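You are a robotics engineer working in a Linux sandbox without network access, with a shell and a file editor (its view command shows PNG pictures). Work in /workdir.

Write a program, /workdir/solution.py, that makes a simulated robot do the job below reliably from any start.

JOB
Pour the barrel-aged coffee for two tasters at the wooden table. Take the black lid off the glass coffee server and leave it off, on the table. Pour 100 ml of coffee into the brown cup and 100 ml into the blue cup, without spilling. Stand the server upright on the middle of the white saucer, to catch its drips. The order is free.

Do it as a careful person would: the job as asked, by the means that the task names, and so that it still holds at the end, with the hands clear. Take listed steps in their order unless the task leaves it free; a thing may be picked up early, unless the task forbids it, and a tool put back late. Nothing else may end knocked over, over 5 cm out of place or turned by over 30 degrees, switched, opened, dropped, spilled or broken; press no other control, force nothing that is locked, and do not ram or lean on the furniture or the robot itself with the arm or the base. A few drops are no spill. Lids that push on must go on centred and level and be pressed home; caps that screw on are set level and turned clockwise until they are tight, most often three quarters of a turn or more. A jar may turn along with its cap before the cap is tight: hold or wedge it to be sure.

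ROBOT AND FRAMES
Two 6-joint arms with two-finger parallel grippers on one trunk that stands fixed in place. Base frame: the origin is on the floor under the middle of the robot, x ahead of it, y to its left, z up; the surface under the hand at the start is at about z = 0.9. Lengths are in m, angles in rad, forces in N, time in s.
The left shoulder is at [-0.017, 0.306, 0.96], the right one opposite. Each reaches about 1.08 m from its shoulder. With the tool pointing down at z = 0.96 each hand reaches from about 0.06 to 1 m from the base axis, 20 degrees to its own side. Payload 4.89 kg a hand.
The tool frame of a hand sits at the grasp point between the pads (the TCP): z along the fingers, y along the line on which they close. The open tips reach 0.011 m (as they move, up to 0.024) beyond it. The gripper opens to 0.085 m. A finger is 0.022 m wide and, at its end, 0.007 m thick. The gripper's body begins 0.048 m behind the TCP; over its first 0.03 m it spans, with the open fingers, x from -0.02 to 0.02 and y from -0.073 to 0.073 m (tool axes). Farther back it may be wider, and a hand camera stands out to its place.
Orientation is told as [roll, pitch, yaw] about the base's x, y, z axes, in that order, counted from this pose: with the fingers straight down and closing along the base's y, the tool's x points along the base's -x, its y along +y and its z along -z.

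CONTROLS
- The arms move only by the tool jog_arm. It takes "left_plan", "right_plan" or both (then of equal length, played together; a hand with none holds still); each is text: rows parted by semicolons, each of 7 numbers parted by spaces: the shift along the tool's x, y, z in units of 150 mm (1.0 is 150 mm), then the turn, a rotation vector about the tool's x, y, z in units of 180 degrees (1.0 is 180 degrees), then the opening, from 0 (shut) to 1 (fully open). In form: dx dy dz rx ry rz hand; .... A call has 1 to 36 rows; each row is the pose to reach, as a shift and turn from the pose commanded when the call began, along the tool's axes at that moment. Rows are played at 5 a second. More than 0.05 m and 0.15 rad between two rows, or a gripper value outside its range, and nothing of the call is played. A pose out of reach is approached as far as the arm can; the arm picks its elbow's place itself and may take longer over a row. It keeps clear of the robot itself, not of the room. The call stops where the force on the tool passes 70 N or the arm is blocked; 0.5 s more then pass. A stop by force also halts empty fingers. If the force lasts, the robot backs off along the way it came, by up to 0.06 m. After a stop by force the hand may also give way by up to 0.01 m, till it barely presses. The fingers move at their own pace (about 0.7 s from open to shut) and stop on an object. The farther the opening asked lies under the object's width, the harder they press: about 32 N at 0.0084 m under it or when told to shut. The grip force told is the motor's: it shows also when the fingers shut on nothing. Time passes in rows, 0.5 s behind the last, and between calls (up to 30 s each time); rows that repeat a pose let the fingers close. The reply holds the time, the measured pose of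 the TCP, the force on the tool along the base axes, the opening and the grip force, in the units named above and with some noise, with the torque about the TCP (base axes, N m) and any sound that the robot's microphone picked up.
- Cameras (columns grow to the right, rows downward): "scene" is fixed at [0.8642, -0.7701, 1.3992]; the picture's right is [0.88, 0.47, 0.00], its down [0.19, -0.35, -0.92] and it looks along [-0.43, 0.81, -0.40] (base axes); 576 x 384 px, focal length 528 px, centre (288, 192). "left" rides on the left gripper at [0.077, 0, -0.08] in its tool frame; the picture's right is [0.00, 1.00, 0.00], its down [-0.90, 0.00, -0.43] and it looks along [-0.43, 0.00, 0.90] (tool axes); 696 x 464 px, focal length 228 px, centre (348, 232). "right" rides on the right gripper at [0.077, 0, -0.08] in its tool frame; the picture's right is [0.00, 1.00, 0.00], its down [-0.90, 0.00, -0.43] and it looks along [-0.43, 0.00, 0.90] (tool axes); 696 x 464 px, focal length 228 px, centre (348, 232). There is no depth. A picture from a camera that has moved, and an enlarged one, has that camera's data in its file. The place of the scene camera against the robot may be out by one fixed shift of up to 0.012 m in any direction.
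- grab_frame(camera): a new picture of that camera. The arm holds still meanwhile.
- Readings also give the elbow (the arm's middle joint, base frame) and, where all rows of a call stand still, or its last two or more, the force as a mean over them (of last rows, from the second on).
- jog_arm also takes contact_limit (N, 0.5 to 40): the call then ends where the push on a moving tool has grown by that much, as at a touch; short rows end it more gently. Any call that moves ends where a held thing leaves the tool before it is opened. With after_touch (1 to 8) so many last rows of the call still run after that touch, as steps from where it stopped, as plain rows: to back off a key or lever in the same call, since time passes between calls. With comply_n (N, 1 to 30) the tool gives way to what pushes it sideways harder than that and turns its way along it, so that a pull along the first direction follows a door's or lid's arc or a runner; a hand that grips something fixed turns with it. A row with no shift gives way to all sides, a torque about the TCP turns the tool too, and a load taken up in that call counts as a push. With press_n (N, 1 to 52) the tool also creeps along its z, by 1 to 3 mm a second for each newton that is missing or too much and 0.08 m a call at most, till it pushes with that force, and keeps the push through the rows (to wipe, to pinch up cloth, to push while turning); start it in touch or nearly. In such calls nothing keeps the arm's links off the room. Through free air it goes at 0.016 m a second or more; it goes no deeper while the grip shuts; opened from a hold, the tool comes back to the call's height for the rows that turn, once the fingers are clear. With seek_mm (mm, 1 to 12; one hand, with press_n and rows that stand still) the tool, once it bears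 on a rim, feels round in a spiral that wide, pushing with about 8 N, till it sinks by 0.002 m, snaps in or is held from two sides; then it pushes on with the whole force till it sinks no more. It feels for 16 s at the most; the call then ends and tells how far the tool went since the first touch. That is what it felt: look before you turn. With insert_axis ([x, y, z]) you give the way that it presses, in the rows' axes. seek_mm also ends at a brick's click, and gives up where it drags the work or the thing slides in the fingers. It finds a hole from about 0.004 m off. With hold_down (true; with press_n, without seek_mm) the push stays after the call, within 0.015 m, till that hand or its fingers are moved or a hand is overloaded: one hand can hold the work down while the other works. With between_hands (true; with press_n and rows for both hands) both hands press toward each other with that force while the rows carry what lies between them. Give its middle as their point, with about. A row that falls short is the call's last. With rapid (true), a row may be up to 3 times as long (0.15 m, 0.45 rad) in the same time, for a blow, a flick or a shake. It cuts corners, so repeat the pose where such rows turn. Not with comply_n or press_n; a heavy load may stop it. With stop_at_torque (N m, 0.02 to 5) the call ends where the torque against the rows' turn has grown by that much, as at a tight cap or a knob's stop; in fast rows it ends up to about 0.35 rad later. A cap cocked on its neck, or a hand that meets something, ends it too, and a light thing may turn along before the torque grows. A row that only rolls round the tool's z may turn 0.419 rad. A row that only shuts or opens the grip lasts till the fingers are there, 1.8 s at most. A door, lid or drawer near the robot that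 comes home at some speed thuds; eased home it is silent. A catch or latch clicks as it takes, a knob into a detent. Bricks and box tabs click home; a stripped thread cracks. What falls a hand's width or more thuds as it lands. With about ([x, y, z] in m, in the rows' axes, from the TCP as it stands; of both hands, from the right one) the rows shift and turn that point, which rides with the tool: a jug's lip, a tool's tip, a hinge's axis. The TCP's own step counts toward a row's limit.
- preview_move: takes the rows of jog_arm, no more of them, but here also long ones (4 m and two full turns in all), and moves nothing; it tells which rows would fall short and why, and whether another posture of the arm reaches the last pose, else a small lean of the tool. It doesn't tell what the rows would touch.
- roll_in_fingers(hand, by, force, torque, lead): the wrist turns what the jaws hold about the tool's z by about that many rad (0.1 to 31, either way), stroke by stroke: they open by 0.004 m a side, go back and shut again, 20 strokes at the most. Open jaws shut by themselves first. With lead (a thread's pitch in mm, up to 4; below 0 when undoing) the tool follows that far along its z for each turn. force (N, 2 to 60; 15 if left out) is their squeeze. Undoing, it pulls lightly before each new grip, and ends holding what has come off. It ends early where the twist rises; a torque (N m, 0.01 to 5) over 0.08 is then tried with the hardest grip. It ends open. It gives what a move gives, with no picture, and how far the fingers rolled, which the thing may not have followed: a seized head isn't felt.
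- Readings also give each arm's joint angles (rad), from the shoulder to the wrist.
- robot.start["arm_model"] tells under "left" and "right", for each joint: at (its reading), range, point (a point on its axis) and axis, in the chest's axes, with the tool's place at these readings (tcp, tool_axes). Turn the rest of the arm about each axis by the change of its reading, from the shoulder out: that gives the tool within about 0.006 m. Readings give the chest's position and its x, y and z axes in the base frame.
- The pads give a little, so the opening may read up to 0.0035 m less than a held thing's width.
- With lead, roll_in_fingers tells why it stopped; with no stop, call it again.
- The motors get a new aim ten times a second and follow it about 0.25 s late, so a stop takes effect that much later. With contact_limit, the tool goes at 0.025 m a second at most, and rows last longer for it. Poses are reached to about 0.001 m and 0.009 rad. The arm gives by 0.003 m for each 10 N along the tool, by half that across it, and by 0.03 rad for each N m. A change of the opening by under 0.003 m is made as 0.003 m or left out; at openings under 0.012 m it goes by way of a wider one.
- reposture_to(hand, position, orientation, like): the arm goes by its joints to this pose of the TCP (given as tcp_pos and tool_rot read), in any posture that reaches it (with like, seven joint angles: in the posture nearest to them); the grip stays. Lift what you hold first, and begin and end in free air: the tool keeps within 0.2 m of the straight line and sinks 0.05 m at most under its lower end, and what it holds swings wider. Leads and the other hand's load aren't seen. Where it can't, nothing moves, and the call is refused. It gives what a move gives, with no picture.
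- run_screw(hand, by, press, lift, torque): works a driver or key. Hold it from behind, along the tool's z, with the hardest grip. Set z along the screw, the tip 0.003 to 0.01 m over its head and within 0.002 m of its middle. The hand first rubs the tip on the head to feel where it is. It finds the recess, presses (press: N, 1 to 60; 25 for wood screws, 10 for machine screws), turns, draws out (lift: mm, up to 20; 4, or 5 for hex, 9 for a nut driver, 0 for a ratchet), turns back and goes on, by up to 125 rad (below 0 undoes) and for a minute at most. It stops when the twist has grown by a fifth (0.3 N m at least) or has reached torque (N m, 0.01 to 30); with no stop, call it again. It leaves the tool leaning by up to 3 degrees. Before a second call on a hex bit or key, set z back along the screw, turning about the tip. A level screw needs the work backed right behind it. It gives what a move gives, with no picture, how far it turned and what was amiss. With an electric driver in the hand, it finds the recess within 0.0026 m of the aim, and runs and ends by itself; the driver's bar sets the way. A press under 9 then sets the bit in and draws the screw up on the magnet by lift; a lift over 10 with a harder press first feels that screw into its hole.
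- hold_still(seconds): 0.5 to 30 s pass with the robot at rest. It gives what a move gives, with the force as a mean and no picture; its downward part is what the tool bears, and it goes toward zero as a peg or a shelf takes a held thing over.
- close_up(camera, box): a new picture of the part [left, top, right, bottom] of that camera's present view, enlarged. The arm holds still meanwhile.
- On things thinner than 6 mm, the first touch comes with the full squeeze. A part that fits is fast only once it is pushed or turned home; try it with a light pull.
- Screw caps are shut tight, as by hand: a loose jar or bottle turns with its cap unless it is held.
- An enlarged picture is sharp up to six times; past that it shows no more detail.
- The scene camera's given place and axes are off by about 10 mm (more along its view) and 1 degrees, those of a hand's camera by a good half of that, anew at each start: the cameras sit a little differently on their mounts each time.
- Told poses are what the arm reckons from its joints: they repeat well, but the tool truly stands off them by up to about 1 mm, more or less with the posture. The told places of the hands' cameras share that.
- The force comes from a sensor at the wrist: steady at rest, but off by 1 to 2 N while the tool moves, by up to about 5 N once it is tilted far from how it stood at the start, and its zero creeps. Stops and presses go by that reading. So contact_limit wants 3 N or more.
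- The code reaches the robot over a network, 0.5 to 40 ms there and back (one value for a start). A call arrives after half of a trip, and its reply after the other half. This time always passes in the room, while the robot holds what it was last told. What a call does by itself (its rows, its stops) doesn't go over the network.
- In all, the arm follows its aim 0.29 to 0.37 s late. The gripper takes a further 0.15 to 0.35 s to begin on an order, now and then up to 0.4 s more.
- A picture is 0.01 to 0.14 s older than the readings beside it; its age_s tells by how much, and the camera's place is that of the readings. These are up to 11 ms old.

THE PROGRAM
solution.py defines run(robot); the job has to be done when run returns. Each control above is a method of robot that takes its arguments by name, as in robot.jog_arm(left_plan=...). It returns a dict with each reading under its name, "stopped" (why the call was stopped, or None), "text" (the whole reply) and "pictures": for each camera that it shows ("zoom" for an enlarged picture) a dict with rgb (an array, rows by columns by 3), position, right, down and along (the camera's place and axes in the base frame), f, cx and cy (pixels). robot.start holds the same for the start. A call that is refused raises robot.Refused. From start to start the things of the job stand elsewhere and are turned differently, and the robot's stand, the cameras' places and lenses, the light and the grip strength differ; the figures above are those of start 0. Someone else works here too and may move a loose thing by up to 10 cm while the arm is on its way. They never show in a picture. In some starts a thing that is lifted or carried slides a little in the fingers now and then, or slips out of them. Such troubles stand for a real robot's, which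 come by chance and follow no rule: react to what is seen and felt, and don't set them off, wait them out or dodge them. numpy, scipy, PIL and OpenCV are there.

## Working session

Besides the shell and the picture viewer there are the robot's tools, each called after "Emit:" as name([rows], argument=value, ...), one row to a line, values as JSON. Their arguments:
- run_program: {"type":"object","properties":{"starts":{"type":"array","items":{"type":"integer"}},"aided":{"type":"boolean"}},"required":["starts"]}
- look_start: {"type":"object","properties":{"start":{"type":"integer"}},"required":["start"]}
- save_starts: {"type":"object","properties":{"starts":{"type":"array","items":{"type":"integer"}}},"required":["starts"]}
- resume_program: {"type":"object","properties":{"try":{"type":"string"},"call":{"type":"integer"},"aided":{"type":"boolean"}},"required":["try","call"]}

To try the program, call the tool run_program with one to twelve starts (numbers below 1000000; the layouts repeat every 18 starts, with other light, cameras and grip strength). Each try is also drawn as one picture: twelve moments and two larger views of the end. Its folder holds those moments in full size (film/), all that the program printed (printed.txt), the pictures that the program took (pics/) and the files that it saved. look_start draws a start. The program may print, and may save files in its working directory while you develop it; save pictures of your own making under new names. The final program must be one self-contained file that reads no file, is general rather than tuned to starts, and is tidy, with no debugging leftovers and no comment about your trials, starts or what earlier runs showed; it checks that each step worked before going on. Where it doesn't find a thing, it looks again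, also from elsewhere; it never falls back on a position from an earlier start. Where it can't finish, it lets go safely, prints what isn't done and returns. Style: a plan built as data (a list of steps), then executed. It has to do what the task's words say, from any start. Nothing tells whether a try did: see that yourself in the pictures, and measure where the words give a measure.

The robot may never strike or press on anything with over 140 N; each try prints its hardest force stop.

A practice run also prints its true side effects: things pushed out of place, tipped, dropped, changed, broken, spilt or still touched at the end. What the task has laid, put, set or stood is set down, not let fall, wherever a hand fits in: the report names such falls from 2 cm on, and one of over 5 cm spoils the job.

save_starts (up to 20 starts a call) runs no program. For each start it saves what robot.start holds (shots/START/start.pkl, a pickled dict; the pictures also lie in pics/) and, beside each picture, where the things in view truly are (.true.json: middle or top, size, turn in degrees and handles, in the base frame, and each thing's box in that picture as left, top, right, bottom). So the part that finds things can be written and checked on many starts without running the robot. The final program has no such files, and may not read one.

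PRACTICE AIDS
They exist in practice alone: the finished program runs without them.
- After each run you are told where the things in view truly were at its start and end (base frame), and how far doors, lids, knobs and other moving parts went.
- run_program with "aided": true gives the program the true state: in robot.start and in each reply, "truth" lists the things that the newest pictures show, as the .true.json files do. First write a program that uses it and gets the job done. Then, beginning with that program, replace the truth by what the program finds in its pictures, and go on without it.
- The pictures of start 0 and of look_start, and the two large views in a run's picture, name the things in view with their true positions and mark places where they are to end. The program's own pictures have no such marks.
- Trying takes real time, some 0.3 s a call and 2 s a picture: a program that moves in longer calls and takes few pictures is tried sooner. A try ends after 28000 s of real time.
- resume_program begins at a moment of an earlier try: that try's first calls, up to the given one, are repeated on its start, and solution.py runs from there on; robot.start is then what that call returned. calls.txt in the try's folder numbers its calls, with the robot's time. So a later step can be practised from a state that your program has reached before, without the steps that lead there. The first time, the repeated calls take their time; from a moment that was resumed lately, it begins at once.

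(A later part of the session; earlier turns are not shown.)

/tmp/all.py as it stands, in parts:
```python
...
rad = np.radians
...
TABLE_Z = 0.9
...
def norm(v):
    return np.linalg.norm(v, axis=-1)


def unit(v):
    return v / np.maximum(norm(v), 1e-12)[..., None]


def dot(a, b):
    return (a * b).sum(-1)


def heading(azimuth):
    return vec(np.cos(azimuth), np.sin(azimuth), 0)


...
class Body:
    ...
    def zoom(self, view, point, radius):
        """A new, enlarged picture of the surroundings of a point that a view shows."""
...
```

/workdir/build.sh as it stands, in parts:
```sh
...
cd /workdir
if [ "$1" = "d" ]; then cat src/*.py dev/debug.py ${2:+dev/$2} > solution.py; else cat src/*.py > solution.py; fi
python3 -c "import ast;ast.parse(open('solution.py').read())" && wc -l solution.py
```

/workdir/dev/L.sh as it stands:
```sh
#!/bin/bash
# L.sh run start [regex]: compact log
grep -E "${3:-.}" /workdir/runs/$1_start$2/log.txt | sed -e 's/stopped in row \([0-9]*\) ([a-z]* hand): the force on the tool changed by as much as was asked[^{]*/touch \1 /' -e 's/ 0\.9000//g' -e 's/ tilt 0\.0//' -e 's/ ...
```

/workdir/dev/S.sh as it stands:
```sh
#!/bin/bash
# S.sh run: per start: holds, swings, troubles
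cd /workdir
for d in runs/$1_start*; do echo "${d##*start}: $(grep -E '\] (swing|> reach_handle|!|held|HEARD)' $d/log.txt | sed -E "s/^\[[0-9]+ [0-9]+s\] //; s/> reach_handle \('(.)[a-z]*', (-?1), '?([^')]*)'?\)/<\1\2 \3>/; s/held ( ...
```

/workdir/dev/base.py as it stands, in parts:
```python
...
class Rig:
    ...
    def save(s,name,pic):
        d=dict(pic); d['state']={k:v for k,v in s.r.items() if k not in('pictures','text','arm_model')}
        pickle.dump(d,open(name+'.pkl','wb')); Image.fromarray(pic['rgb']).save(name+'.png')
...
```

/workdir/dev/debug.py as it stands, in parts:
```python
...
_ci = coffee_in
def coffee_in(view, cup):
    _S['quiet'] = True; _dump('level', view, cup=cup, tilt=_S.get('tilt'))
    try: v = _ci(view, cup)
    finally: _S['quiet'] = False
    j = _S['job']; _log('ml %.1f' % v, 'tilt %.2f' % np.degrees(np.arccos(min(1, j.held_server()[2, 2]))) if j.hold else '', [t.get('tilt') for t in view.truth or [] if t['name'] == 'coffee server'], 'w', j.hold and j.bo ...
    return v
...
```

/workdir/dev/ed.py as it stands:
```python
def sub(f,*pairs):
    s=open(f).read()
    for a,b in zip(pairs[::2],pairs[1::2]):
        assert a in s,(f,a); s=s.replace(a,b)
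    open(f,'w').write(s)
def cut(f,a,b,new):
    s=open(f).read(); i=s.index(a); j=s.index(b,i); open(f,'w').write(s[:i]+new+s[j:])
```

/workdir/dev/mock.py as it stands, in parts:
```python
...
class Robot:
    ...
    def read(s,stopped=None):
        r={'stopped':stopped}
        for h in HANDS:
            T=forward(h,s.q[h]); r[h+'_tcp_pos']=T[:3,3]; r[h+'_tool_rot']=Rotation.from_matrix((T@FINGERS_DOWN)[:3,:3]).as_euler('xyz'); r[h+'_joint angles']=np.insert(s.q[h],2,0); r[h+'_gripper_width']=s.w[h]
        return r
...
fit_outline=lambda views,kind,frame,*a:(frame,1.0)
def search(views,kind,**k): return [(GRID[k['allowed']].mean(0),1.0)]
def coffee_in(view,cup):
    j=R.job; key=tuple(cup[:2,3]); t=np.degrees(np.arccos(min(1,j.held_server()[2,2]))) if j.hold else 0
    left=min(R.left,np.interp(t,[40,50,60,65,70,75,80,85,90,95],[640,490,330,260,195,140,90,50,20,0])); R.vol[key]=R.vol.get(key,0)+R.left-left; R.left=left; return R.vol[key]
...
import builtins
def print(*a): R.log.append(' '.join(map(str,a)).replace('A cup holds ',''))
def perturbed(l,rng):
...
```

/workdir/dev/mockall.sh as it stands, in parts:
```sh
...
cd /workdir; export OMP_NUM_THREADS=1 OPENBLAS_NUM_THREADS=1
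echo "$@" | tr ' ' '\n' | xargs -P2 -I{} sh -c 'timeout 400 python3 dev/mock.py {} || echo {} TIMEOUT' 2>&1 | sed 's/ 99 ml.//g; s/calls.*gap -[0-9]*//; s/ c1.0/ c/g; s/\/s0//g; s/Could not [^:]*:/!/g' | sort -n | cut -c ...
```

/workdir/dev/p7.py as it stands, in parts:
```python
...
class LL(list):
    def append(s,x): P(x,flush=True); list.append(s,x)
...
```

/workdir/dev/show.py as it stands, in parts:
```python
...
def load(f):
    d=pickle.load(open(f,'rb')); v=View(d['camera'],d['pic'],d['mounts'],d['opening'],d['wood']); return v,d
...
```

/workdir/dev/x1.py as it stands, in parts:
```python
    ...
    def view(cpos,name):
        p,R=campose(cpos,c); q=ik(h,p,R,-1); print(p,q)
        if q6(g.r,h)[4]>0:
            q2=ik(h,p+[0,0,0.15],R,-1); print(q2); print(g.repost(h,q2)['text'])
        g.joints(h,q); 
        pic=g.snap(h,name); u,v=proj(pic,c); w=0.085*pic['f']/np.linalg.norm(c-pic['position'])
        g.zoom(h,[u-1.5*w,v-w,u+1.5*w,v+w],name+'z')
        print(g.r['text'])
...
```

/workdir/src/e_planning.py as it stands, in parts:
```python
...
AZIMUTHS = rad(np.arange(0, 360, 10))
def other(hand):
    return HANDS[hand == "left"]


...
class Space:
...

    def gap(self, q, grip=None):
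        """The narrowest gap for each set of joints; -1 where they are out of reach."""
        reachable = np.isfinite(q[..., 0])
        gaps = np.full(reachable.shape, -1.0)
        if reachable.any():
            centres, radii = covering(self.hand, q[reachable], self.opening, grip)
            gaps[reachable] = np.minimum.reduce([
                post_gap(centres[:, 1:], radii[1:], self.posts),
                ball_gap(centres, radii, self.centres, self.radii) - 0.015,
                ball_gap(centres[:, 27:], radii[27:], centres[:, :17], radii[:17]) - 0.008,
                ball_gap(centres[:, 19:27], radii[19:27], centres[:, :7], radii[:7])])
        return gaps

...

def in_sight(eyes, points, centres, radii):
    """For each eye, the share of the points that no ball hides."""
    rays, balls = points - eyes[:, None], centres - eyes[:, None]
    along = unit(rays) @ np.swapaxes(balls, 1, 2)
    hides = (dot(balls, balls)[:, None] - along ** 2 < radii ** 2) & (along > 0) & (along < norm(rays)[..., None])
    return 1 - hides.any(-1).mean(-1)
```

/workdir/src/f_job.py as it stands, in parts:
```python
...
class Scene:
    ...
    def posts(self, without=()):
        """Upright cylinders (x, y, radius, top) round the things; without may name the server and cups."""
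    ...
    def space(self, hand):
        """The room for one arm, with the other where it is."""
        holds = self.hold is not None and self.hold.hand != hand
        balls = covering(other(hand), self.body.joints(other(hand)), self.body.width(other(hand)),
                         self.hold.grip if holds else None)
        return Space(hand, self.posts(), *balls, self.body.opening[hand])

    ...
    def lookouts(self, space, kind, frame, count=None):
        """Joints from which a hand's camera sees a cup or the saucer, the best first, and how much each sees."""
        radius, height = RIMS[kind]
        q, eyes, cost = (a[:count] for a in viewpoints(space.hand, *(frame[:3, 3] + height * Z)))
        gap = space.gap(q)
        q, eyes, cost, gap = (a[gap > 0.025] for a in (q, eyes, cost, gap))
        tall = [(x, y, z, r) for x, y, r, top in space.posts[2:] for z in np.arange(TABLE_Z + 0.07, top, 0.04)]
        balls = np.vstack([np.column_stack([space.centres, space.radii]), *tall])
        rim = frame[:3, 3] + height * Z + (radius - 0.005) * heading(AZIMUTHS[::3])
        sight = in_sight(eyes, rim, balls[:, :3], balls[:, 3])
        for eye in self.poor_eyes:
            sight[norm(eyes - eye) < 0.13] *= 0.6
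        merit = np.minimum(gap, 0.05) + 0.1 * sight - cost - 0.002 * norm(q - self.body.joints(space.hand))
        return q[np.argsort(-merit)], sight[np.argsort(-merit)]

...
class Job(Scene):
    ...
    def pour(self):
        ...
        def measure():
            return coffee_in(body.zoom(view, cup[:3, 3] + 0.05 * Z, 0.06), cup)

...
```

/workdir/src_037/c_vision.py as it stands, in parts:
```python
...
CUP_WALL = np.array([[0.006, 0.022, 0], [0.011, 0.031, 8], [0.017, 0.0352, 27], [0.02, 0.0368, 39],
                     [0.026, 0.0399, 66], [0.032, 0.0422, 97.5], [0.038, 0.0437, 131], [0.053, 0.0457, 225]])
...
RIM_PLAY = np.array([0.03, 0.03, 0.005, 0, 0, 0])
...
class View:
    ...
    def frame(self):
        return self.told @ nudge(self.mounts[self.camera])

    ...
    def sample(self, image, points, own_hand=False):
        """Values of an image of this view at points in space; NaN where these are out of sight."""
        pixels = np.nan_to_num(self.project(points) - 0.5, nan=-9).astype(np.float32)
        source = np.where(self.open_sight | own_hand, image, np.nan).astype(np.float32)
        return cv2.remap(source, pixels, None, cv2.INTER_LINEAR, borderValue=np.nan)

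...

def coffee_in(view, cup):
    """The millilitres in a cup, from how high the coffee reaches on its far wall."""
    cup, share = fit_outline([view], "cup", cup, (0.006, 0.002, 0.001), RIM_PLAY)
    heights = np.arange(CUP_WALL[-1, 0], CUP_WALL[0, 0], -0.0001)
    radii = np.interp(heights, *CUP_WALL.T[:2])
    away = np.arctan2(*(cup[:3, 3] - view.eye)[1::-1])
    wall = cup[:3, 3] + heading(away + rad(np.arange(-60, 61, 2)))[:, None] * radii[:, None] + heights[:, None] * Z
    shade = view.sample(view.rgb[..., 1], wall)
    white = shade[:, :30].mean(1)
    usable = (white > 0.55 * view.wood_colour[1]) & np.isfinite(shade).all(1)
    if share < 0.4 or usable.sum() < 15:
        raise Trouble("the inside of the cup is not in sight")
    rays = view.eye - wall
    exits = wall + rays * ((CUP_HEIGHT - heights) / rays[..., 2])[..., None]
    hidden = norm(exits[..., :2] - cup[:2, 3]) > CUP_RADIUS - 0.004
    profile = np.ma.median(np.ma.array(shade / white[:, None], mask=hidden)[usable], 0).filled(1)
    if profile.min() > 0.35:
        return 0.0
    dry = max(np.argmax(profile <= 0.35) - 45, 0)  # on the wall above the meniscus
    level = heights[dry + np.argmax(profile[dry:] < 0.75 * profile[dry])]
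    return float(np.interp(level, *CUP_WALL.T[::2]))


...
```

```bash
cd /workdir && dev/S.sh 040 | cut -c1-420; echo; W=200 dev/L.sh 040 63 '> |!|stands [a-z]* 1|grip' | head -40
```

```text
59: HEARD pop <l-1 +1/p8/s6> l0.54 T1 s1.1; l0.53 T2 s3.0; l0.52 T1 s3.1; l0.53 T1 s1.2; l0.57 T1 s1.1; l0.51 T1 s3.9; 
60: HEARD pop <r1 +1/p16/s6> r0.39 T1 s1.7; ! carry: no clear way for the server r0.33 T3 s4.5; r0.35 T2 s2.1; r0.41 T2 s2.7; <r-1 -1/p16/s6> r0.42 T1 s1.4; r0.42 T1 s2.1; r0.43 T1 s1.8; r0.45 T2 s5.8; 
61: HEARD pop <l1 -1/p23/s12> l0.68 T0 s0.5; l0.49 T1 s10.0; <r-1 +1/p8/s6> r0.45 T0 s1.7; r0.47 T0 s0.9; r0.45 T0 s0.9; r0.43 T0 s1.0; r0.48 T0 s3.4; r0.46 T0 s0.7; 
62: HEARD pop <r-1 +1/p8/s6> r0.47 T1 s4.9; r0.53 T4 s8.2; r0.56 T7 s9.7; r0.51 T7 s9.0; r0.49 T7 s9.0; r0.44 T7 s8.8; 
63: HEARD pop <r1 +1/p16/s6> ! reach_handle: the server is not where it was ! pick_up_server: the server is not where it was <r1 +1/p23/s6> r0.49 T1 s3.5; r0.44 T1 s3.1; <r-1 -1/p16/s6> r0.48 T0 s3.0; r0.48 T0 s3.7; r0.47 T1 s4.2; r0.55 T3 s7.6; r0.56 T3 s7.9; r0.53 T2 s9.3; 
64: HEARD pop <r1 -1/p23/s6> r0.39 T1 s3.3; r0.45 T1 s5.5; r0.46 T1 s6.0; r0.54 T1 s9.1; r0.51 T1 s7.2; r0.58 T5 s14.4; 
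65: HEARD pop <l1 None> <r-1 -1/p8/s6> r0.52 T0 s3.7; r0.49 T2 s3.1; r0.51 T0 s2.8; r0.45 T1 s3.2; r0.48 T1 s3.2; r0.49 T1 s3.7; r0.57 T3 s4.8; <r-1 -1/p8/s6> r0.60 T0 s3.7; r0.48 T2 s2.6; r0.46 T2 s2.9; r0.48 T2 s3.1; r0.47 T2 s2.2; r0.47 T2 s4.9; r0.48 T2 s2.5; 
66: HEARD pop <r-1 +1/p16/s6> r0.55 T0 s3.1; r0.57 T0 s5.8; r0.57 T2 s5.1; r0.61 T2 s5.4; r0.62 T2 s5.2; r0.67 T5 s8.6; 
67: HEARD pop <l1 -1/p23/s12> l0.55 T0 s1.3; l0.51 T8 s9.2; <r-1 +1/p16/s6> r0.58 T1 s5.8; r0.46 T2 s2.2; r0.47 T1 s5.6; r0.57 T1 s3.6; r0.56 T1 s4.4; r0.58 T0 s4.7; <l-1 +1/p0/s18> l0.71 T1 s1.1; l0.58 T0 s2.2; 
68: HEARD pop <l-1 +1/p23/s6> l0.50 T1 s3.9; l0.45 T0 s4.4; <r-1 +1/p16/s6> r0.38 T0 s6.1; r0.38 T0 s5.8; r0.38 T0 s5.1; r0.35 T0 s5.6; r0.35 T0 s6.1; r0.37 T0 s4.6; 
69: HEARD pop <l-1 +1/p16/s6> l0.58 T1 s3.7; l0.55 T1 s0.9; l0.53 T1 s1.1; l0.48 T1 s0.7; l0.48 T1 s0.9; l0.58 T3 s1.4; 
70: HEARD pop <r-1 -1/p8/s0> r0.55 T1 s1.5; r0.60 T2 s2.0; r0.60 T1 s1.3; r0.54 T1 s3.7; r0.56 T1 s1.9; r0.58 T1 s1.6; 

[38 55s] > identify
[38 55s] stands right 10 0.5234 -0.0481 az 43.1 share 0.72 moved [-4.6 -2.1 0. ] [ 0. 0. 43.1] T(0.5227 -0.0477 az 43 tilt 0)
[38 55s] stands right 10 0.5234 -0.0481 az 43.1 share 0.72 moved [-0. 0. 0.] [0. 0. 0.] T(0.5227 -0.0477 az 43 tilt 0)
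[38 55s] > grasp_lid right 0.5234 -0.0481 1.0355 az -160.0 tilt 180.0
[48 76s] grip right 0 -> 0.0456 [0.5253, -0.0476, 1.0394] [0.6, 3.0, 1.5]
[48 76s] > lay_lid_down right
[53 84s] grip right 0.064 -> 0.0644 [0.4862, -0.2061, 0.9333] [-0.2, 0.3, -0.2]
[56 87s] > pick_up_server
[56 87s] > reach_handle ('right', 1, '+1/p16/s6')
[59 122s] stands right 1 0.5173 -0.0756 az 42.8 share 0.51 moved [-23.2 -15.9 0. ] [ 0. 0. -0.3] T(0.5147 -0.0757 az 43 tilt 0)
[59 122s] ! reach_handle: the server is not where it was
[59 122s] ! pick_up_server: the server is not where it was
[95 177s] > identify
[95 177s] stands right 10 0.5160 -0.0760 az 42.5 share 0.79 moved [-0. -2. 0.] [ 0. 0. 42.5] T(0.5147 -0.0757 az 43 tilt 0)
[95 177s] stands right 10 0.5160 -0.0760 az 42.5 share 0.79 moved [ 0. -0. 0.] [0. 0. 0.] T(0.5147 -0.0757 az 43 tilt 0)
[95 177s] > pick_up_server
[95 177s] > reach_handle ('right', 1, '+1/p23/s6')
[98 210s] stands right 1 0.5169 -0.0752 az 42.6 share 0.61 moved [ 1.3 -0. 0. ] [0. 0. 0.] T(0.5147 -0.0757 az 43 tilt 0)
[101 213s] stands right 1 0.5161 -0.0748 az 42.0 share 0.56 moved [-0.4 0.9 0. ] [ 0. 0. -0.6] T(0.5147 -0.0757 az 43 tilt 0)
[104 217s] grip right 0.021 -> 0.0209 [0.6168, -0.0814, 1.0103] [0.3, 3.9, 1.2]
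[107 223s] grip right 0 -> 0.0108 [0.5835, -0.0366, 0.9868] [-0.4, 3.3, 1.8]
[108 225s] grip right 0.0145 -> 0.014 [0.5836, -0.0366, 0.9868] [-0.7, 3.2, 1.3]
[111 229s] grip right 0 -> 0.0108 [0.5782, -0.0304, 0.9838] [1.2, 4.2, 2.9]
[119 240s] > carry 0.5000 -0.3300 0.9900 az 80.0
[122 244s] > lower 0.5000 -0.3300 az 80.0
[126 249s] > let_go ('right', 1, None)
[127 251s] grip right 0.0145 -> 0.014 [0.5199, -0.2577, 0.9843] [0.1, 4.0, 0.7]
[130 255s] grip right 0.021 -> 0.0211 [0.5282, -0.2583, 0.9883] [-1.4, 4.2, 1.0]
[133 260s] grip right 0.085 -> 0.0853 [0.5822, -0.2688, 1.0127] [-0.9, 3.8, 0.4]
[134 260s] stands right 1 0.4972 -0.3313 az 78.8 share 0.58 moved [-1.8 2.5 0. ] [ 0. 0. -1.2] T(0.4968 -0.3311 az 79 tilt 0)
[138 265s] > pick_up_server
[138 265s] > reach_handle ('right', -1, '-1/p16/s6')
[144 277s] stands right 1 0.5004 -0.3318 az 79.7 share 0.54 moved [ 0.2 -3.2 0. ] [0. 0. 0.9] T(0.4968 -0.3311 az 79 tilt 0)
[147 279s] stands right 1 0.5016 -0.3315 az 80.0 share 0.54 moved [ 0.5 -1.1 0. ] [0. 0. 0.3] T(0.4968 -0.3311 az 79 tilt 0)
[148 282s] grip right 0.021 -> 0.0204 [0.4404, -0.2464, 1.001] [1.2, -2.4, -0.8]
[151 288s] grip right 0 -> 0.0108 [0.4973, -0.2543, 0.9851] [1.0, -2.5, -0.8]
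[152 290s] grip right 0.0145 -> 0.014 [0.4973, -0.2543, 0.9852] [1.1, -2.6, -1.0]
[155 294s] grip right 0 -> 0.0104 [0.5082, -0.255, 0.9815] [0.5, -1.9, -0.7]
[163 305s] > carry 0.2506 -0.0044 0.9910 az 140.0
[165 312s] > watch cup 0.3057 -0.0507 az 0.0
```

```bash
cd /workdir && W=170 dev/L.sh 040 65 '> (watch|carry|reach|slide)|!|fit cup|ml |swing' | head -70; ls runs/040_start65 | head -60
```

```text
[56 84s] > slide_server
[56 84s] > reach_handle ('left', 1, None)
[81 148s] > reach_handle ('right', -1, '-1/p8/s6')
[104 184s] swing 3.7 lean [ 0. -0.2] total [-1.4 0.1 1. -0. -0. 3.7]
[106 187s] > carry 0.9660 0.0014 0.9910 az 130.0
[108 192s] > watch cup 1.0123 -0.0538 az 0.0
[113 200s] fit cup 1 1.0136 -0.0522 az 0.0 share 0.50 moved [1.323 1.58 0. ] [0. 0. 0.] T(1.0126 -0.0525 az 145 tilt 0) T(1.0428 -0.2135 az -169 tilt 0)
[114 200s] swing 3.1 lean [ 0.3 -2. ] total [-2.8 -0.4 3.6 -0. 0. 2.3]
[115 200s] ml 0.0 tilt 0.19 [2] w 0.0108 off [array([-1., 1., -4.])]
[118 206s] ml 11.8 tilt 41.74 [42] w 0.0104 off [array([-3., 3., -1.])]
[121 209s] ml 5.9 tilt 45.36 [45] w 0.0104 off [array([-2., 4., -0.])]
[124 212s] ml 0.0 tilt 48.88 [49] w 0.0104 off [array([-3., 4., -1.])]
[127 216s] ml 0.0 tilt 52.16 [52] w 0.0104 off [array([-2., 4., 0.])]
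[130 219s] ml 0.0 tilt 55.77 [56] w 0.0104 off [array([-3., 3., 1.])]
[133 222s] ml 0.0 tilt 59.16 [59] w 0.0104 off [array([-3., 4., 1.])]
[136 226s] ml 22.9 tilt 62.67 [62] w 0.0104 off [array([-2., 3., 1.])]
[138 231s] ml 26.4 tilt 62.67 [62] w 0.0104 off [array([-2., 3., 1.])]
[141 234s] ml 72.3 tilt 66.29 [66] w 0.0104 off [array([-3., 3., 1.])]
[143 239s] ml 68.6 tilt 66.29 [66] w 0.0104 off [array([-3., 3., 1.])]
[146 242s] ml 93.8 tilt 68.21 [68] w 0.0104 off [array([-3., 3., 1.])]
[148 247s] ml 89.1 tilt 68.21 [68] w 0.0104 off [array([-3., 3., 1.])]
[151 250s] ml 101.4 tilt 69.12 [68] w 0.0104 off [array([-2., 3., 1.])]
[153 255s] ml 95.4 tilt 69.12 [68] w 0.0104 off [array([-2., 3., 1.])]
[156 258s] ml 102.5 tilt 69.12 [68] w 0.0104 off [array([-2., 3., 1.])]
[158 263s] ml 96.4 tilt 69.12 [68] w 0.0104 off [array([-2., 2., 1.])]
[161 265s] ml 105.9 tilt 69.52 [69] w 0.0104 off [array([-2., 3., 2.])]
[163 270s] ml 99.2 tilt 69.52 [69] w 0.0104 off [array([-2., 3., 2.])]
[166 276s] swing 2.8 lean [ 2. -1.] total [-3.1 -0.1 3.1 0. 0. 1.5]
[166 276s] > carry 1.0061 -0.1510 1.0610 az 120.0
[172 288s] > watch cup 1.0421 -0.2134 az 0.0
[175 293s] fit cup 1 1.0400 -0.2110 az 0.0 share 0.74 moved [-2.114 2.43 0. ] [0. 0. 0.] T(1.0126 -0.0525 az 145 tilt 0) T(1.0428 -0.2135 az -169 tilt 0)
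[176 293s] swing 3.2 lean [ 2. -1.1] total [-3. 0.5 3.2 0. -0. 2.2]
[177 293s] ml 0.0 tilt 0.32 [1] w 0.0104 off [array([-2., 1., -2.])]
[183 306s] swing 3.2 lean [ 2.2 -0.9] total [-2.8 0.4 2.8 0. -0. 2.1]
[184 306s] swing 3.7 lean [ 2.1 -1.1] total [-2.8 1.3 2.8 0. -0. 2.9]
[184 306s] > carry 0.1100 0.9900 az 140.0
[189 336s] swing 4.8 lean [3.5 0.3] total [-0.9 1.6 1.2 0. -0. 3.3]
[205 360s] > reach_handle ('right', -1, '-1/p8/s6')
[227 393s] swing 3.7 lean [0.3 0.1] total [-1. -0.1 0.6 -0. 0. 3.7]
[229 395s] > carry 1.0040 -0.1486 1.0610 az 120.0
[231 399s] > watch cup 1.0400 -0.2110 az 0.0
[234 404s] fit cup 1 1.0387 -0.2116 az 0.0 share 0.61 moved [-1.264 -0.623 0. ] [0. 0. 0.] T(1.0126 -0.0525 az 145 tilt 0) T(1.0428 -0.2135 az -169 tilt 0)
[235 404s] swing 2.6 lean [ 0.4 -1.4] total [-2.8 -0.2 3.1 0. -0. 2.1]
[237 404s] swing 2.9 lean [ 0.4 -1.4] total [-2.8 0.3 3.2 -0. 0. 2.5]
[238 404s] swing 3.1 lean [ 0.4 -1.5] total [-2.8 0.7 3.2 0. -0. 2.7]
[238 404s] > carry 1.0027 -0.1492 1.0610 az 120.0
[242 426s] > watch cup 1.0387 -0.2116 az 0.0
[247 434s] fit cup 1 1.0417 -0.2087 az 0.0 share 0.68 moved [2.961 2.855 0. ] [0. 0. 0.] T(1.0126 -0.0525 az 145 tilt 0) T(1.0428 -0.2135 az -169 tilt 0)
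[248 434s] swing 2.2 lean [ 0.3 -1.4] total [-2.7 -1. 3.2 0. -0. 1.7]
[249 434s] ml 0.0 tilt 0.25 [2] w 0.0104 off [array([-2., 1., -3.])]
[252 442s] ml 0.0 tilt 66.56 [66] w 0.0104 off [array([-4., 0., 1.])]
[255 445s] ml 0.0 tilt 70.09 [69] w 0.0104 off [array([-4., 1., 1.])]
[258 448s] ml 37.0 tilt 73.88 [73] w 0.0104 off [array([-4., 1., 2.])]
[260 454s] ml 40.3 tilt 73.88 [73] w 0.0104 off [array([-4., -0., 2.])]
[263 457s] ml 79.1 tilt 77.00 [76] w 0.0104 off [array([-4., 0., 1.])]
[265 462s] ml 68.6 tilt 77.00 [76] w 0.0104 off [array([-4., 0., 1.])]
[268 465s] ml 97.0 tilt 79.33 [78] w 0.0104 off [array([-4., -0., 2.])]
[270 470s] ml 88.0 tilt 79.33 [78] w 0.0104 off [array([-4., -0., 2.])]
[273 473s] ml 107.5 tilt 80.34 [79] w 0.0104 off [array([-4., -0., 2.])]
[275 478s] ml 97.0 tilt 80.34 [79] w 0.0104 off [array([-4., -0., 2.])]
[278 480s] ml 110.3 tilt 80.68 [79] w 0.0104 off [array([-4., -0., 2.])]
[280 486s] ml 99.2 tilt 80.68 [79] w 0.0104 off [array([-4., -0., 2.])]
[283 492s] swing 4.9 lean [ 4.6 -0.6] total [-3.2 -0.9 3.1 0. 0. 1.5]
[283 492s] > carry 0.3963 0.0191 0.9990 az 160.0
[289 509s] > watch saucer 0.3963 0.0191 az 0.0
[293 513s] swing 2.5 lean [2.3 0.6] total [-1. -0.9 1.1 0. 0. -0.8]
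calls.txt
film
film.png
log.txt
pics
printed.txt
solution.py
survey1.pkl
v041_lid.pkl
v056_lid.pkl
v056_searchlid.pkl
v059_server.pkl
v062_server.pkl
v077_server.pkl
v087_server.pkl
v090_server.pkl
v104_server.pkl
v113_cup.pkl
v114_server.pkl
v115_level.pkl
v118_level.pkl
v121_level.pkl
v124_level.pkl
v127_level.pkl
v130_level.pkl
v133_level.pkl
v136_level.pkl
v138_level.pkl
v141_level.pkl
v143_level.pkl
v146_level.pkl
v148_level.pkl
v151_level.pkl
v153_level.pkl
v156_level.pkl
v158_level.pkl
v161_level.pkl
v163_level.pkl
v166_server.pkl
v175_cup.pkl
v176_server.pkl
v177_level.pkl
v180_level.pkl
v183_server.pkl
v184_server.pkl
v189_server.pkl
v201_server.pkl
v208_server.pkl
v211_server.pkl
v227_server.pkl
v234_cup.pkl
v235_server.pkl
v236_level.pkl
v237_server.pkl
v238_server.pkl
v247_cup.pkl
v248_server.pkl
v249_level.pkl
v252_level.pkl
v255_level.pkl
```

```bash
cd /workdir && for s in 62 64 63 66 61 67; do echo == $s; W=120 dev/L.sh 040 $s '> (reach|carry)|swing' | cut -d' ' -f3-; done; ls dev | tr '\n' ' '; cat dev/show.py | head -30
```

```text
== 62
> reach_handle ('right', -1, '+1/p8/s6')
swing 4.9 lean [-1.3 -1.4] total [-1.9 0.3 -0.8 0. 0. -4.5]
> carry 0.5535 0.0836 0.9910 az -70.0
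swing 8.2 lean [-0. -3.2] total [-3. -0.3 -1.3 -0. -0. -7.6]
swing 9.7 lean [3.8 0.3] total [-1.8 -1.7 -5.6 -0. -0. -8.9]
> carry 0.3375 0.0584 0.9910 az -40.0
swing 9.0 lean [ 6.5 -0.8] total [ 0.6 -1.7 -3.1 -0. -0. -6.3]
swing 9.0 lean [ 6.4 -1.3] total [ 0.2 -1.1 -2. 0. -0. -6.2]
> carry 0.9836 -0.0388 0.9990 az -80.0
swing 8.8 lean [ 8.1 -0.1] total [ 1.6 -0.8 -2.9 -0. -0. -3.3]
== 64
> reach_handle ('right', 1, '-1/p23/s6')
swing 3.3 lean [-1.1 -0.4] total [ 1. 0.5 0.9 0. -0. 3. ]
> carry 0.3880 -0.0011 0.9910 az -110.0
swing 5.5 lean [ 0.3 -0.5] total [-0.3 1. -0.8 0. -0. 5.5]
swing 6.0 lean [ 0. -0.2] total [-0.5 1.2 -1.2 0. 0. 6. ]
> carry 0.3549 0.1883 0.9910 az -150.0
swing 9.1 lean [1.8 0.9] total [-2.6 1.5 -4.2 0. 0. 8.9]
swing 7.2 lean [ 0. -0.] total [-1.3 1.3 -1.2 -0. -0. 7.2]
> carry 0.9424 0.0738 0.9990 az 170.0
swing 14.4 lean [ 5.1 -0.2] total [-1.3 0.6 -2.8 0. -0. 13.5]
== 63
> reach_handle ('right', 1, '+1/p16/s6')
> reach_handle ('right', 1, '+1/p23/s6')
swing 3.5 lean [ 1.2 -0.6] total [ 1.4 -0.7 1.3 -0. -0. -3.3]
> carry 0.5000 -0.3300 0.9900 az 80.0
swing 3.1 lean [ 1.5 -1. ] total [ 0.6 -0.8 2.4 -0. -0. -2.5]
> reach_handle ('right', -1, '-1/p16/s6')
swing 3.0 lean [-1. -0.4] total [0.1 0.4 3.1 0. 0. 2.8]
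> carry 0.2506 -0.0044 0.9910 az 140.0
swing 3.7 lean [ 0.1 -0.5] total [-2.1 0.7 2.4 -0. 0. 3.6]
swing 4.2 lean [-0.1 -0.5] total [-2.1 1.4 2.6 -0. -0. 4.2]
> carry 0.5019 0.1779 0.9910 az 160.0
swing 7.6 lean [ 4.4 -0.1] total [-3. 1.5 1.5 0. -0. 6.2]
swing 7.9 lean [4.6 0.1] total [-3. 1.4 1.5 0. -0. 6.5]
> carry 0.8014 -0.0175 0.9990 az 130.0
swing 9.3 lean [5.1 0.4] total [-2.9 0.7 -0.3 -0. -0. 7.8]
== 66
> reach_handle ('right', -1, '+1/p16/s6')
swing 3.1 lean [-1.1 -0.2] total [-0.8 0.4 1.6 0. 0. -2.9]
> carry 0.3489 -0.0392 0.9910 az -40.0
swing 5.8 lean [-3. 1.3] total [-1. -0. -1.4 0. 0. -4.9]
swing 5.1 lean [-2.2 0.5] total [ 0.1 -0.7 0.6 0. 0. -4.6]
> carry 0.7343 0.0855 0.9910 az -50.0
swing 5.4 lean [-2.2 0.2] total [ 0.3 -0.9 0.8 0. 0. -4.9]
swing 5.2 lean [-2.1 0.6] total [ 0. -0.9 0.6 0. 0. -4.8]
> carry 0.8568 -0.0496 0.9990 az -60.0
swing 8.6 lean [-4.7 0.4] total [ 0.6 -0.9 0.5 0. 0. -7.2]
== 61
> reach_handle ('left', 1, '-1/p23/s12')
swing 0.5 lean [-0.3 -0.4] total [-0. -0. 0.7 0. 0. 0.1]
> carry 0.3000 0.1500 0.9900 az -40.0
swing 10.0 lean [6.4 0.4] total [-5.5 1.7 -7.3 0. -0. 7.6]
> reach_handle ('right', -1, '+1/p8/s6')
swing 1.7 lean [ 0. -0.7] total [-0.8 0.5 2.4 -0. -0. -1.5]
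> carry 0.7873 -0.2723 0.9910 az -100.0
swing 0.9 lean [ 0. -0.8] total [-1. 1.1 2.1 -0. -0. -0.3]
swing 0.9 lean [ 0.1 -0.8] total [-1.1 1.5 2.3 -0. 0. 0.3]
> carry 1.0278 -0.1437 0.9910 az -90.0
swing 1.0 lean [ 0.1 -0.9] total [-1. 1.8 2.4 0. -0. 0.5]
swing 3.4 lean [-2.2 0.2] total [-2.4 1.4 0.1 -0. 0. -2.6]
> carry 0.3837 -0.0766 0.9990 az -80.0
swing 0.7 lean [ 0.2 -0.6] total [-1.1 1.8 2.5 0. 0. 0.4]
== 67
> reach_handle ('left', 1, '-1/p23/s12')
swing 1.3 lean [1. 0.4] total [-0.7 -0. 2.4 -0. 0. -0.6]
> carry 0.4200 -0.0500 0.9900 az -40.0
swing 9.2 lean [ 8. -2.4] total [-0.6 2.6 2.8 -0. -0. 3.8]
> reach_handle ('right', -1, '+1/p16/s6')
swing 5.8 lean [-3.1 -1.2] total [-1. 0.2 1.9 -0. 0. -4.6]
> carry 0.3417 0.0178 0.9910 az -30.0
swing 2.2 lean [-1.1 -0.2] total [ 1.4 1.7 0.3 0. 0. -1.9]
swing 5.6 lean [-2.4 0.1] total [-0.2 1. -1.1 0. 0. -5. ]
> carry 0.6782 0.0692 0.9910 az -50.0
swing 3.6 lean [ 0.8 -0.1] total [ 1.2 0.7 -0.4 0. 0. -3.5]
swing 4.4 lean [-0.1 -0.6] total [ 0.9 0.5 0.5 0. 0. -4.3]
> carry 0.8600 -0.0100 0.9900 az -100.0
swing 4.7 lean [ 0.8 -0. ] total [ 1.4 0.5 -0.1 0. 0. -4.6]
> reach_handle ('left', -1, '+1/p0/s18')
swing 1.1 lean [-0.5 0.1] total [ 0.7 -1.6 1. 0. 0. -1. ]
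> carry 1.0591 0.1100 0.9990 az -140.0
swing 2.2 lean [-0.6 1.1] total [-0.3 -2.2 -1.9 0. 0. -1.8]
L.sh S.sh base.py cal.pkl core.py debug.py ed.py f1.py f2.py f3.py f4.py fitmodel.py layouts.pkl layouts.py lv.py m_l0.png m_l1.png m_r0.png m_r1.png m_sc0.png m_sc1.png mini.py mock.py mockall.sh mont.py o.png p1.py p10.py p11.py p2.py p3.py p4.py p5.py p6.py p7.py p8.py p9.py probe.py rect.py ring.py s1.py show.py src_v1 summ.py survey1.py t1.py t2.py v1.py v2.py v3.py v4.py v5.py vol.py wall.py wall2.py x1.py x2.py x3.py x4.py x5.py y1.py y2.py y3.py y30.py y31.py y32.py y33.py y34.py y4.py import sys,pickle,glob
src=''.join(open(f).read() for f in sorted(glob.glob('src/[abcde]_*.py'))); exec(src)
from PIL import Image, ImageDraw
np.set_printoptions(precision=2,suppress=True,linewidth=200)
def load(f):
    d=pickle.load(open(f,'rb')); v=View(d['camera'],d['pic'],d['mounts'],d['opening'],d['wood']); return v,d
def draw(v,kind,frames,S=2,crop=None):
    im=Image.fromarray((255*(v.rgb/255)**0.75).astype(np.uint8)).resize((696*S,464*S),Image.BICUBIC); D=ImageDraw.Draw(im)
    for fr,col in zip(frames,['cyan','magenta','yellow']):
        own,_=outline(kind,apply(np.linalg.inv(fr),v.eye[None])[0]); U=v.project(apply(fr,own))*S
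        for u in U:
            if np.isfinite(u).all(): D.ellipse([u[0]-1,u[1]-1,u[0]+1,u[1]+1],fill=col)
    if crop:
        c=np.nanmedian(U,0); w=max(np.nanpercentile(np.abs(U-c),97)*1.3,100); im=im.crop([c[0]-w*1.2,c[1]-w*0.8,c[0]+w*1.2,c[1]+w*0.8])
    return im
def sheet(ims,cols=2,w=780):
    h=w*2//3; M=Image.new('RGB',(w*cols,h*((len(ims)+cols-1)//cols)))
    for j,im in enumerate(ims): M.paste(im.resize((w,h),Image.LANCZOS),((j%cols)*w,(j//cols)*h))
    M.save('dev/o.png')
if __name__=='__main__':
    ims=[]
    for f in sys.argv[1:]:
        v,d=load(f); im=draw(v,d['kind'],[d['before'],d['after']],3,True) if 'after' in d else Image.fromarray(v.rgb.astype(np.uint8)); ims.append(im)
    sheet(ims,2 if len(ims)<5 else 3,780 if len(ims)<5 else 560)
```

```bash
cd /workdir && python3 - <<'E'
import pickle,numpy as np
from PIL import Image
ims=[pickle.load(open(f'runs/040_start65/{n}.pkl','rb'))['pic']['rgb'] for n in 'v175_cup v177_level v180_level v234_cup v236_level v252_level'.split()]
ims=[Image.fromarray(np.asarray(i,np.uint8)).resize((480,320)) for i in ims]
o=Image.new('RGB',(1440,640))
for k,i in enumerate(ims): o.paste(i,(k%3*480,k//3*320))
o.save('dev/o.png')
E
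```

```text
(no output)
```

View /workdir/dev/o.png

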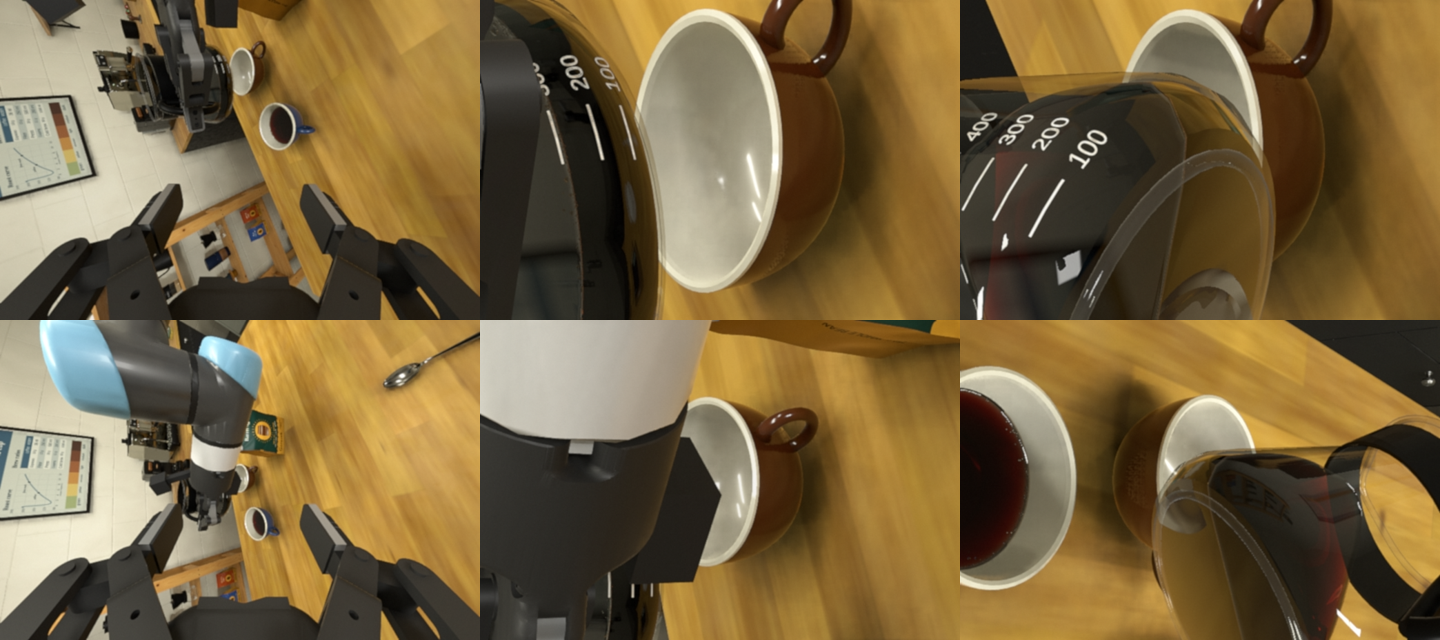

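```bash
cd /workdir && python3 - <<'E'
import pickle,numpy as np
from PIL import Image
o=Image.new('RGB',(1536,768))
for k,i in enumerate([11,29,1,7,14,13,5,2,47,4,8,10]):
    try: st=pickle.load(open(f'shots/{i}/start.pkl','rb'))
    except Exception as e: print(i,'none'); continue
    p=st['pictures']['scene']; print(i,np.round(p['position'],2),np.round(p['along'],2),round(p['f']))
    o.paste(Image.fromarray(np.asarray(p['rgb'],np.uint8)).resize((384,256)),(k%4*384,k//4*256))
o.save('dev/o.png')
E
cat dev/vol.py | head -40
```

```text
11 [ 1.53 -0.19  1.48] [-0.84  0.19 -0.51] 397
29 [ 0.99 -0.92  1.26] [-0.29  0.94 -0.2 ] 504
1 [1.06 1.24 1.33] [-0.31 -0.94 -0.17] 528
7 [1.15 0.76 1.26] [-0.46 -0.87 -0.16] 524
14 [1.47 0.01 1.44] [-0.87  0.1  -0.48] 411
13 [1.11 0.74 1.5 ] [-0.45 -0.75 -0.49] 450
5 [ 0.14 -0.7   1.47] [ 0.42  0.8  -0.44] 514
2 [1.57 0.07 1.35] [-0.92 -0.08 -0.39] 408
47 [ 1.43 -0.52  1.37] [-0.74  0.52 -0.42] 442
4 [0.98 0.68 1.43] [-0.49 -0.75 -0.43] 477
8 [ 0.23 -0.96  1.5 ] [ 0.35  0.84 -0.41] 528
10 [ 0.4  -0.86  1.45] [ 0.14  0.92 -0.36] 487
import numpy as np
zs=np.array([0.003,0.006,0.017,0.03,0.08,0.108,0.119]); rs=np.array([0.050,0.056,0.060,0.057,0.0405,0.0415,0.044])
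g=np.mgrid[-0.062:0.062:0.001,-0.062:0.062:0.001,0.0035:0.119:0.001].reshape(3,-1).T
g=g[np.hypot(g[:,0],g[:,1])<np.interp(g[:,2],zs,rs)]
print('cap',len(g)/1000)
for t in range(30,106,5):
    a=np.radians(t); up=np.array([np.sin(a),0,np.cos(a)])
    print(t,((g-[-0.05,0,0.118])@up<0).sum()/1000,end=' | ')
print()
# clearance of outer profile to cup (with handle) for lip heights
prof=np.array([[0.05,0],[0.058,0.005],[0.062,0.017],[0.059,0.03],[0.051,0.055],[0.0445,0.08],[0.0445,0.108],[0.052,0.119]])
P=np.concatenate([np.linspace(a,b,10) for a,b in zip(prof,prof[1:])]); P=np.c_[-P[:,0]+0.052,P[:,1]-0.119]
cup=np.array([[0.0495,0.959],[0.06,0.955],[0.072,0.95],[0.076,0.94],[0.07,0.925]])
T=[0,25,40,50,60,70,100]; H=[1.115,1.085,1.045,1.02,1.003,0.993,0.99]
for t in range(0,101,10):
    a=np.radians(t); R=np.array([[np.cos(a),-np.sin(a)],[np.sin(a),np.cos(a)]])
    Q=P@R.T+[0.02,np.interp(t,T,H)]
    print(t,'foot %.3f gap %.3f'%(Q[:,1].min(),np.linalg.norm(Q[:,None]-cup,axis=-1).min()))
```

View /workdir/dev/o.png

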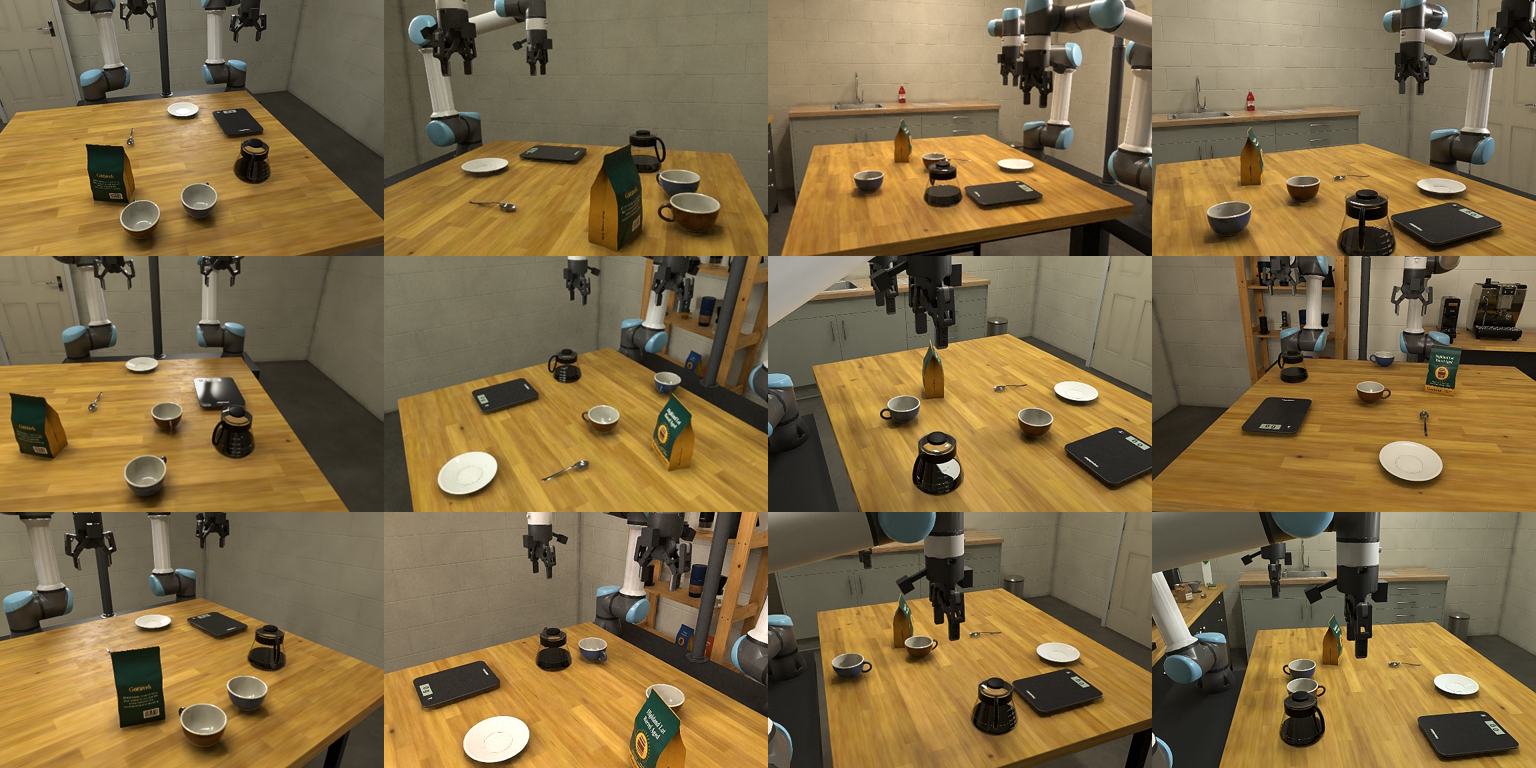

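```bash
cd /workdir && python3 - <<'E'
import sys; sys.path.insert(0,'dev')
from ed import sub,cut
P='src/e_planning.py'; J='src/f_job.py'; V='src/c_vision.py'; B='src/b_arm.py'
s=open(P).read(); i=s.index("\n\ndef in_sight("); open(P,'w').write(s[:i]+"\n\n")
s=open(B).read().rstrip('\n')
open(B,'w').write(s+'''


def in_sight(eyes, points, centres, radii):
    """For each eye and point, whether no ball lies between them."""
    rays, balls = points - eyes[..., None, :], centres - eyes[..., None, :]
    along = unit(rays) @ np.swapaxes(balls, -1, -2)
    near = dot(balls, balls)[..., None, :] - along ** 2 < radii ** 2
    return ~(near & (along > 0) & (along < norm(rays)[..., None])).any(-1)


''')
cut(V,"def coffee_in(view, cup):","    white = shade","""def far_wall(cup, eyes, count, heights):
    \"\"\"For each eye, points on the cup's inside that faces it: count columns of these heights.\"\"\"
    away = cup[:3, 3] - eyes
    out = heading(np.arctan2(away[..., 1:2], away[..., :1]) + rad(np.linspace(-60, 60, count)))
    return cup[:3, 3] + out[..., None, :] * np.interp(heights, *CUP_WALL.T[:2])[:, None] + heights[:, None] * Z


def coffee_in(view, cup, obstacles):
    \"\"\"The millilitres in a cup, from how high the coffee reaches on its far wall where no obstacle hides that.\"\"\"
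    cup, share = fit_outline([view], "cup", cup, (0.006, 0.002, 0.001), RIM_PLAY)
    heights = np.arange(CUP_WALL[-1, 0], CUP_WALL[0, 0], -0.0001)
    wall = far_wall(cup, view.eye, 61, heights)
    shade = view.sample(view.rgb[..., 1], wall)
""")
sub(V,"""    usable = (white > 0.55 * view.wood_colour[1]) & np.isfinite(shade).all(1)
    if share < 0.4 or usable.sum() < 15:""","""    clear = in_sight(view.eye, wall[:, :300:60], *obstacles).all(1)
    usable = clear & (white > 0.55 * view.wood_colour[1]) & np.isfinite(shade).all(1)
    if share < 0.25 or usable.sum() < 10:""")
cut(J,"        tall = [(x, y, z, r)","        for eye in self.poor_eyes",'''        rim = frame[:3, 3] + height * Z + (radius - 0.005) * heading(AZIMUTHS[::3])
        sight = in_sight(eyes, rim, *space.balls()).mean(-1)
        if kind == "cup":
            wall = far_wall(frame, eyes, 6, np.array([0.028, 0.053]))
            sight = np.minimum(sight + 0.25, in_sight(eyes[:, None], wall, *space.balls()).all(-1).mean(-1))
''')
sub(P,'''    def gap(self, q, grip=None):''','''    def balls(self):
        """Centres and radii of balls over all that stands taller than the cups."""
        tall = [(x, y, z, radius) for x, y, radius, top in self.posts[2:] for z in np.arange(TABLE_Z + 0.07, top, 0.04)]
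        balls = np.vstack([np.column_stack([self.centres, self.radii]), *tall])
        return balls[:, :3], balls[:, 3]

    def gap(self, q, grip=None):''')
sub(J,"return coffee_in(body.zoom(view, cup[:3, 3] + 0.05 * Z, 0.06), cup)","return coffee_in(body.zoom(view, cup[:3, 3] + 0.05 * Z, 0.06), cup, self.space(other(hand)).balls())")
sub('dev/mock.py',"def coffee_in(view,cup):","def coffee_in(view,cup,obs):\n    R.clear=min(getattr(R,'clear',1),in_sight(view.eye,far_wall(cup,view.eye,61,np.linspace(0.053,0.029,5)),*obs).all(1).mean())")
sub('dev/mock.py',"def print(*a): R.log.append(' '.join(map(str,a)).replace('A cup holds ',''))","def print(*a): R.log.append(' '.join(map(str,a)).replace('A cup holds ','w%.1f '%getattr(R,'clear',1))); R.clear=1")
sub('dev/debug.py',"def coffee_in(view, cup):","def coffee_in(view, cup, obs):","cup=cup, tilt=","cup=cup, obs=obs, tilt=","_ci(view, cup)","_ci(view, cup, obs)")
E
grep -n "posts\[2:\]" src/*.py; dev/mockall.sh 11 1 7 14 13 3
```

```text
src/e_planning.py:56:        tall = [(x, y, z, radius) for x, y, radius, top in self.posts[2:] for z in np.arange(TABLE_Z + 0.07, top, 0.04)]
1 30s  R-1/+1/p8/s6 c w1.0 c w1.0 s0.7 (0.37,-0.05,-70) Done.
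3 49s  R+1/+1/p23 HIGH25 c w0.9 (0.42,-0.17,100) R-1/-1/p8/s6 c w1.0 s0.6 (0.94,0.06,130) Done.
7 33s  L-1/-1/p16/s6 c w1.0 (0.38,-0.29,60) R+1/+1/p16/s12 c w1.0 s0.8 (0.39,-0.08,30) Done.
11 25s  pinch left R-1/+1/p8/s6 HIGH45 c near0 near-0 near-1 near-0 near0 near-0 near-1 near-0 w1.0 (0.90,0.15,-60) R-1/+1/p8 HIGH70 c w1.0 s0.8 (0.40,0.02,-30) Done.
13 51s  L+1/-1/p23/s12 (0.50,-0.05,-40) R-1/+1/p16/s6 c w1.0 c w1.0 (0.38,0.19,0) L+1/+1/p30/s12 s0.7 (1.06,0.11,-170) Done.
14 37s  L-1/+1/p23/s6 (0.66,-0.13,-100) R-1/+1/p16/s6 c w1.0 c w1.0 s0.7 (0.28,-0.07,-70) Done.
```

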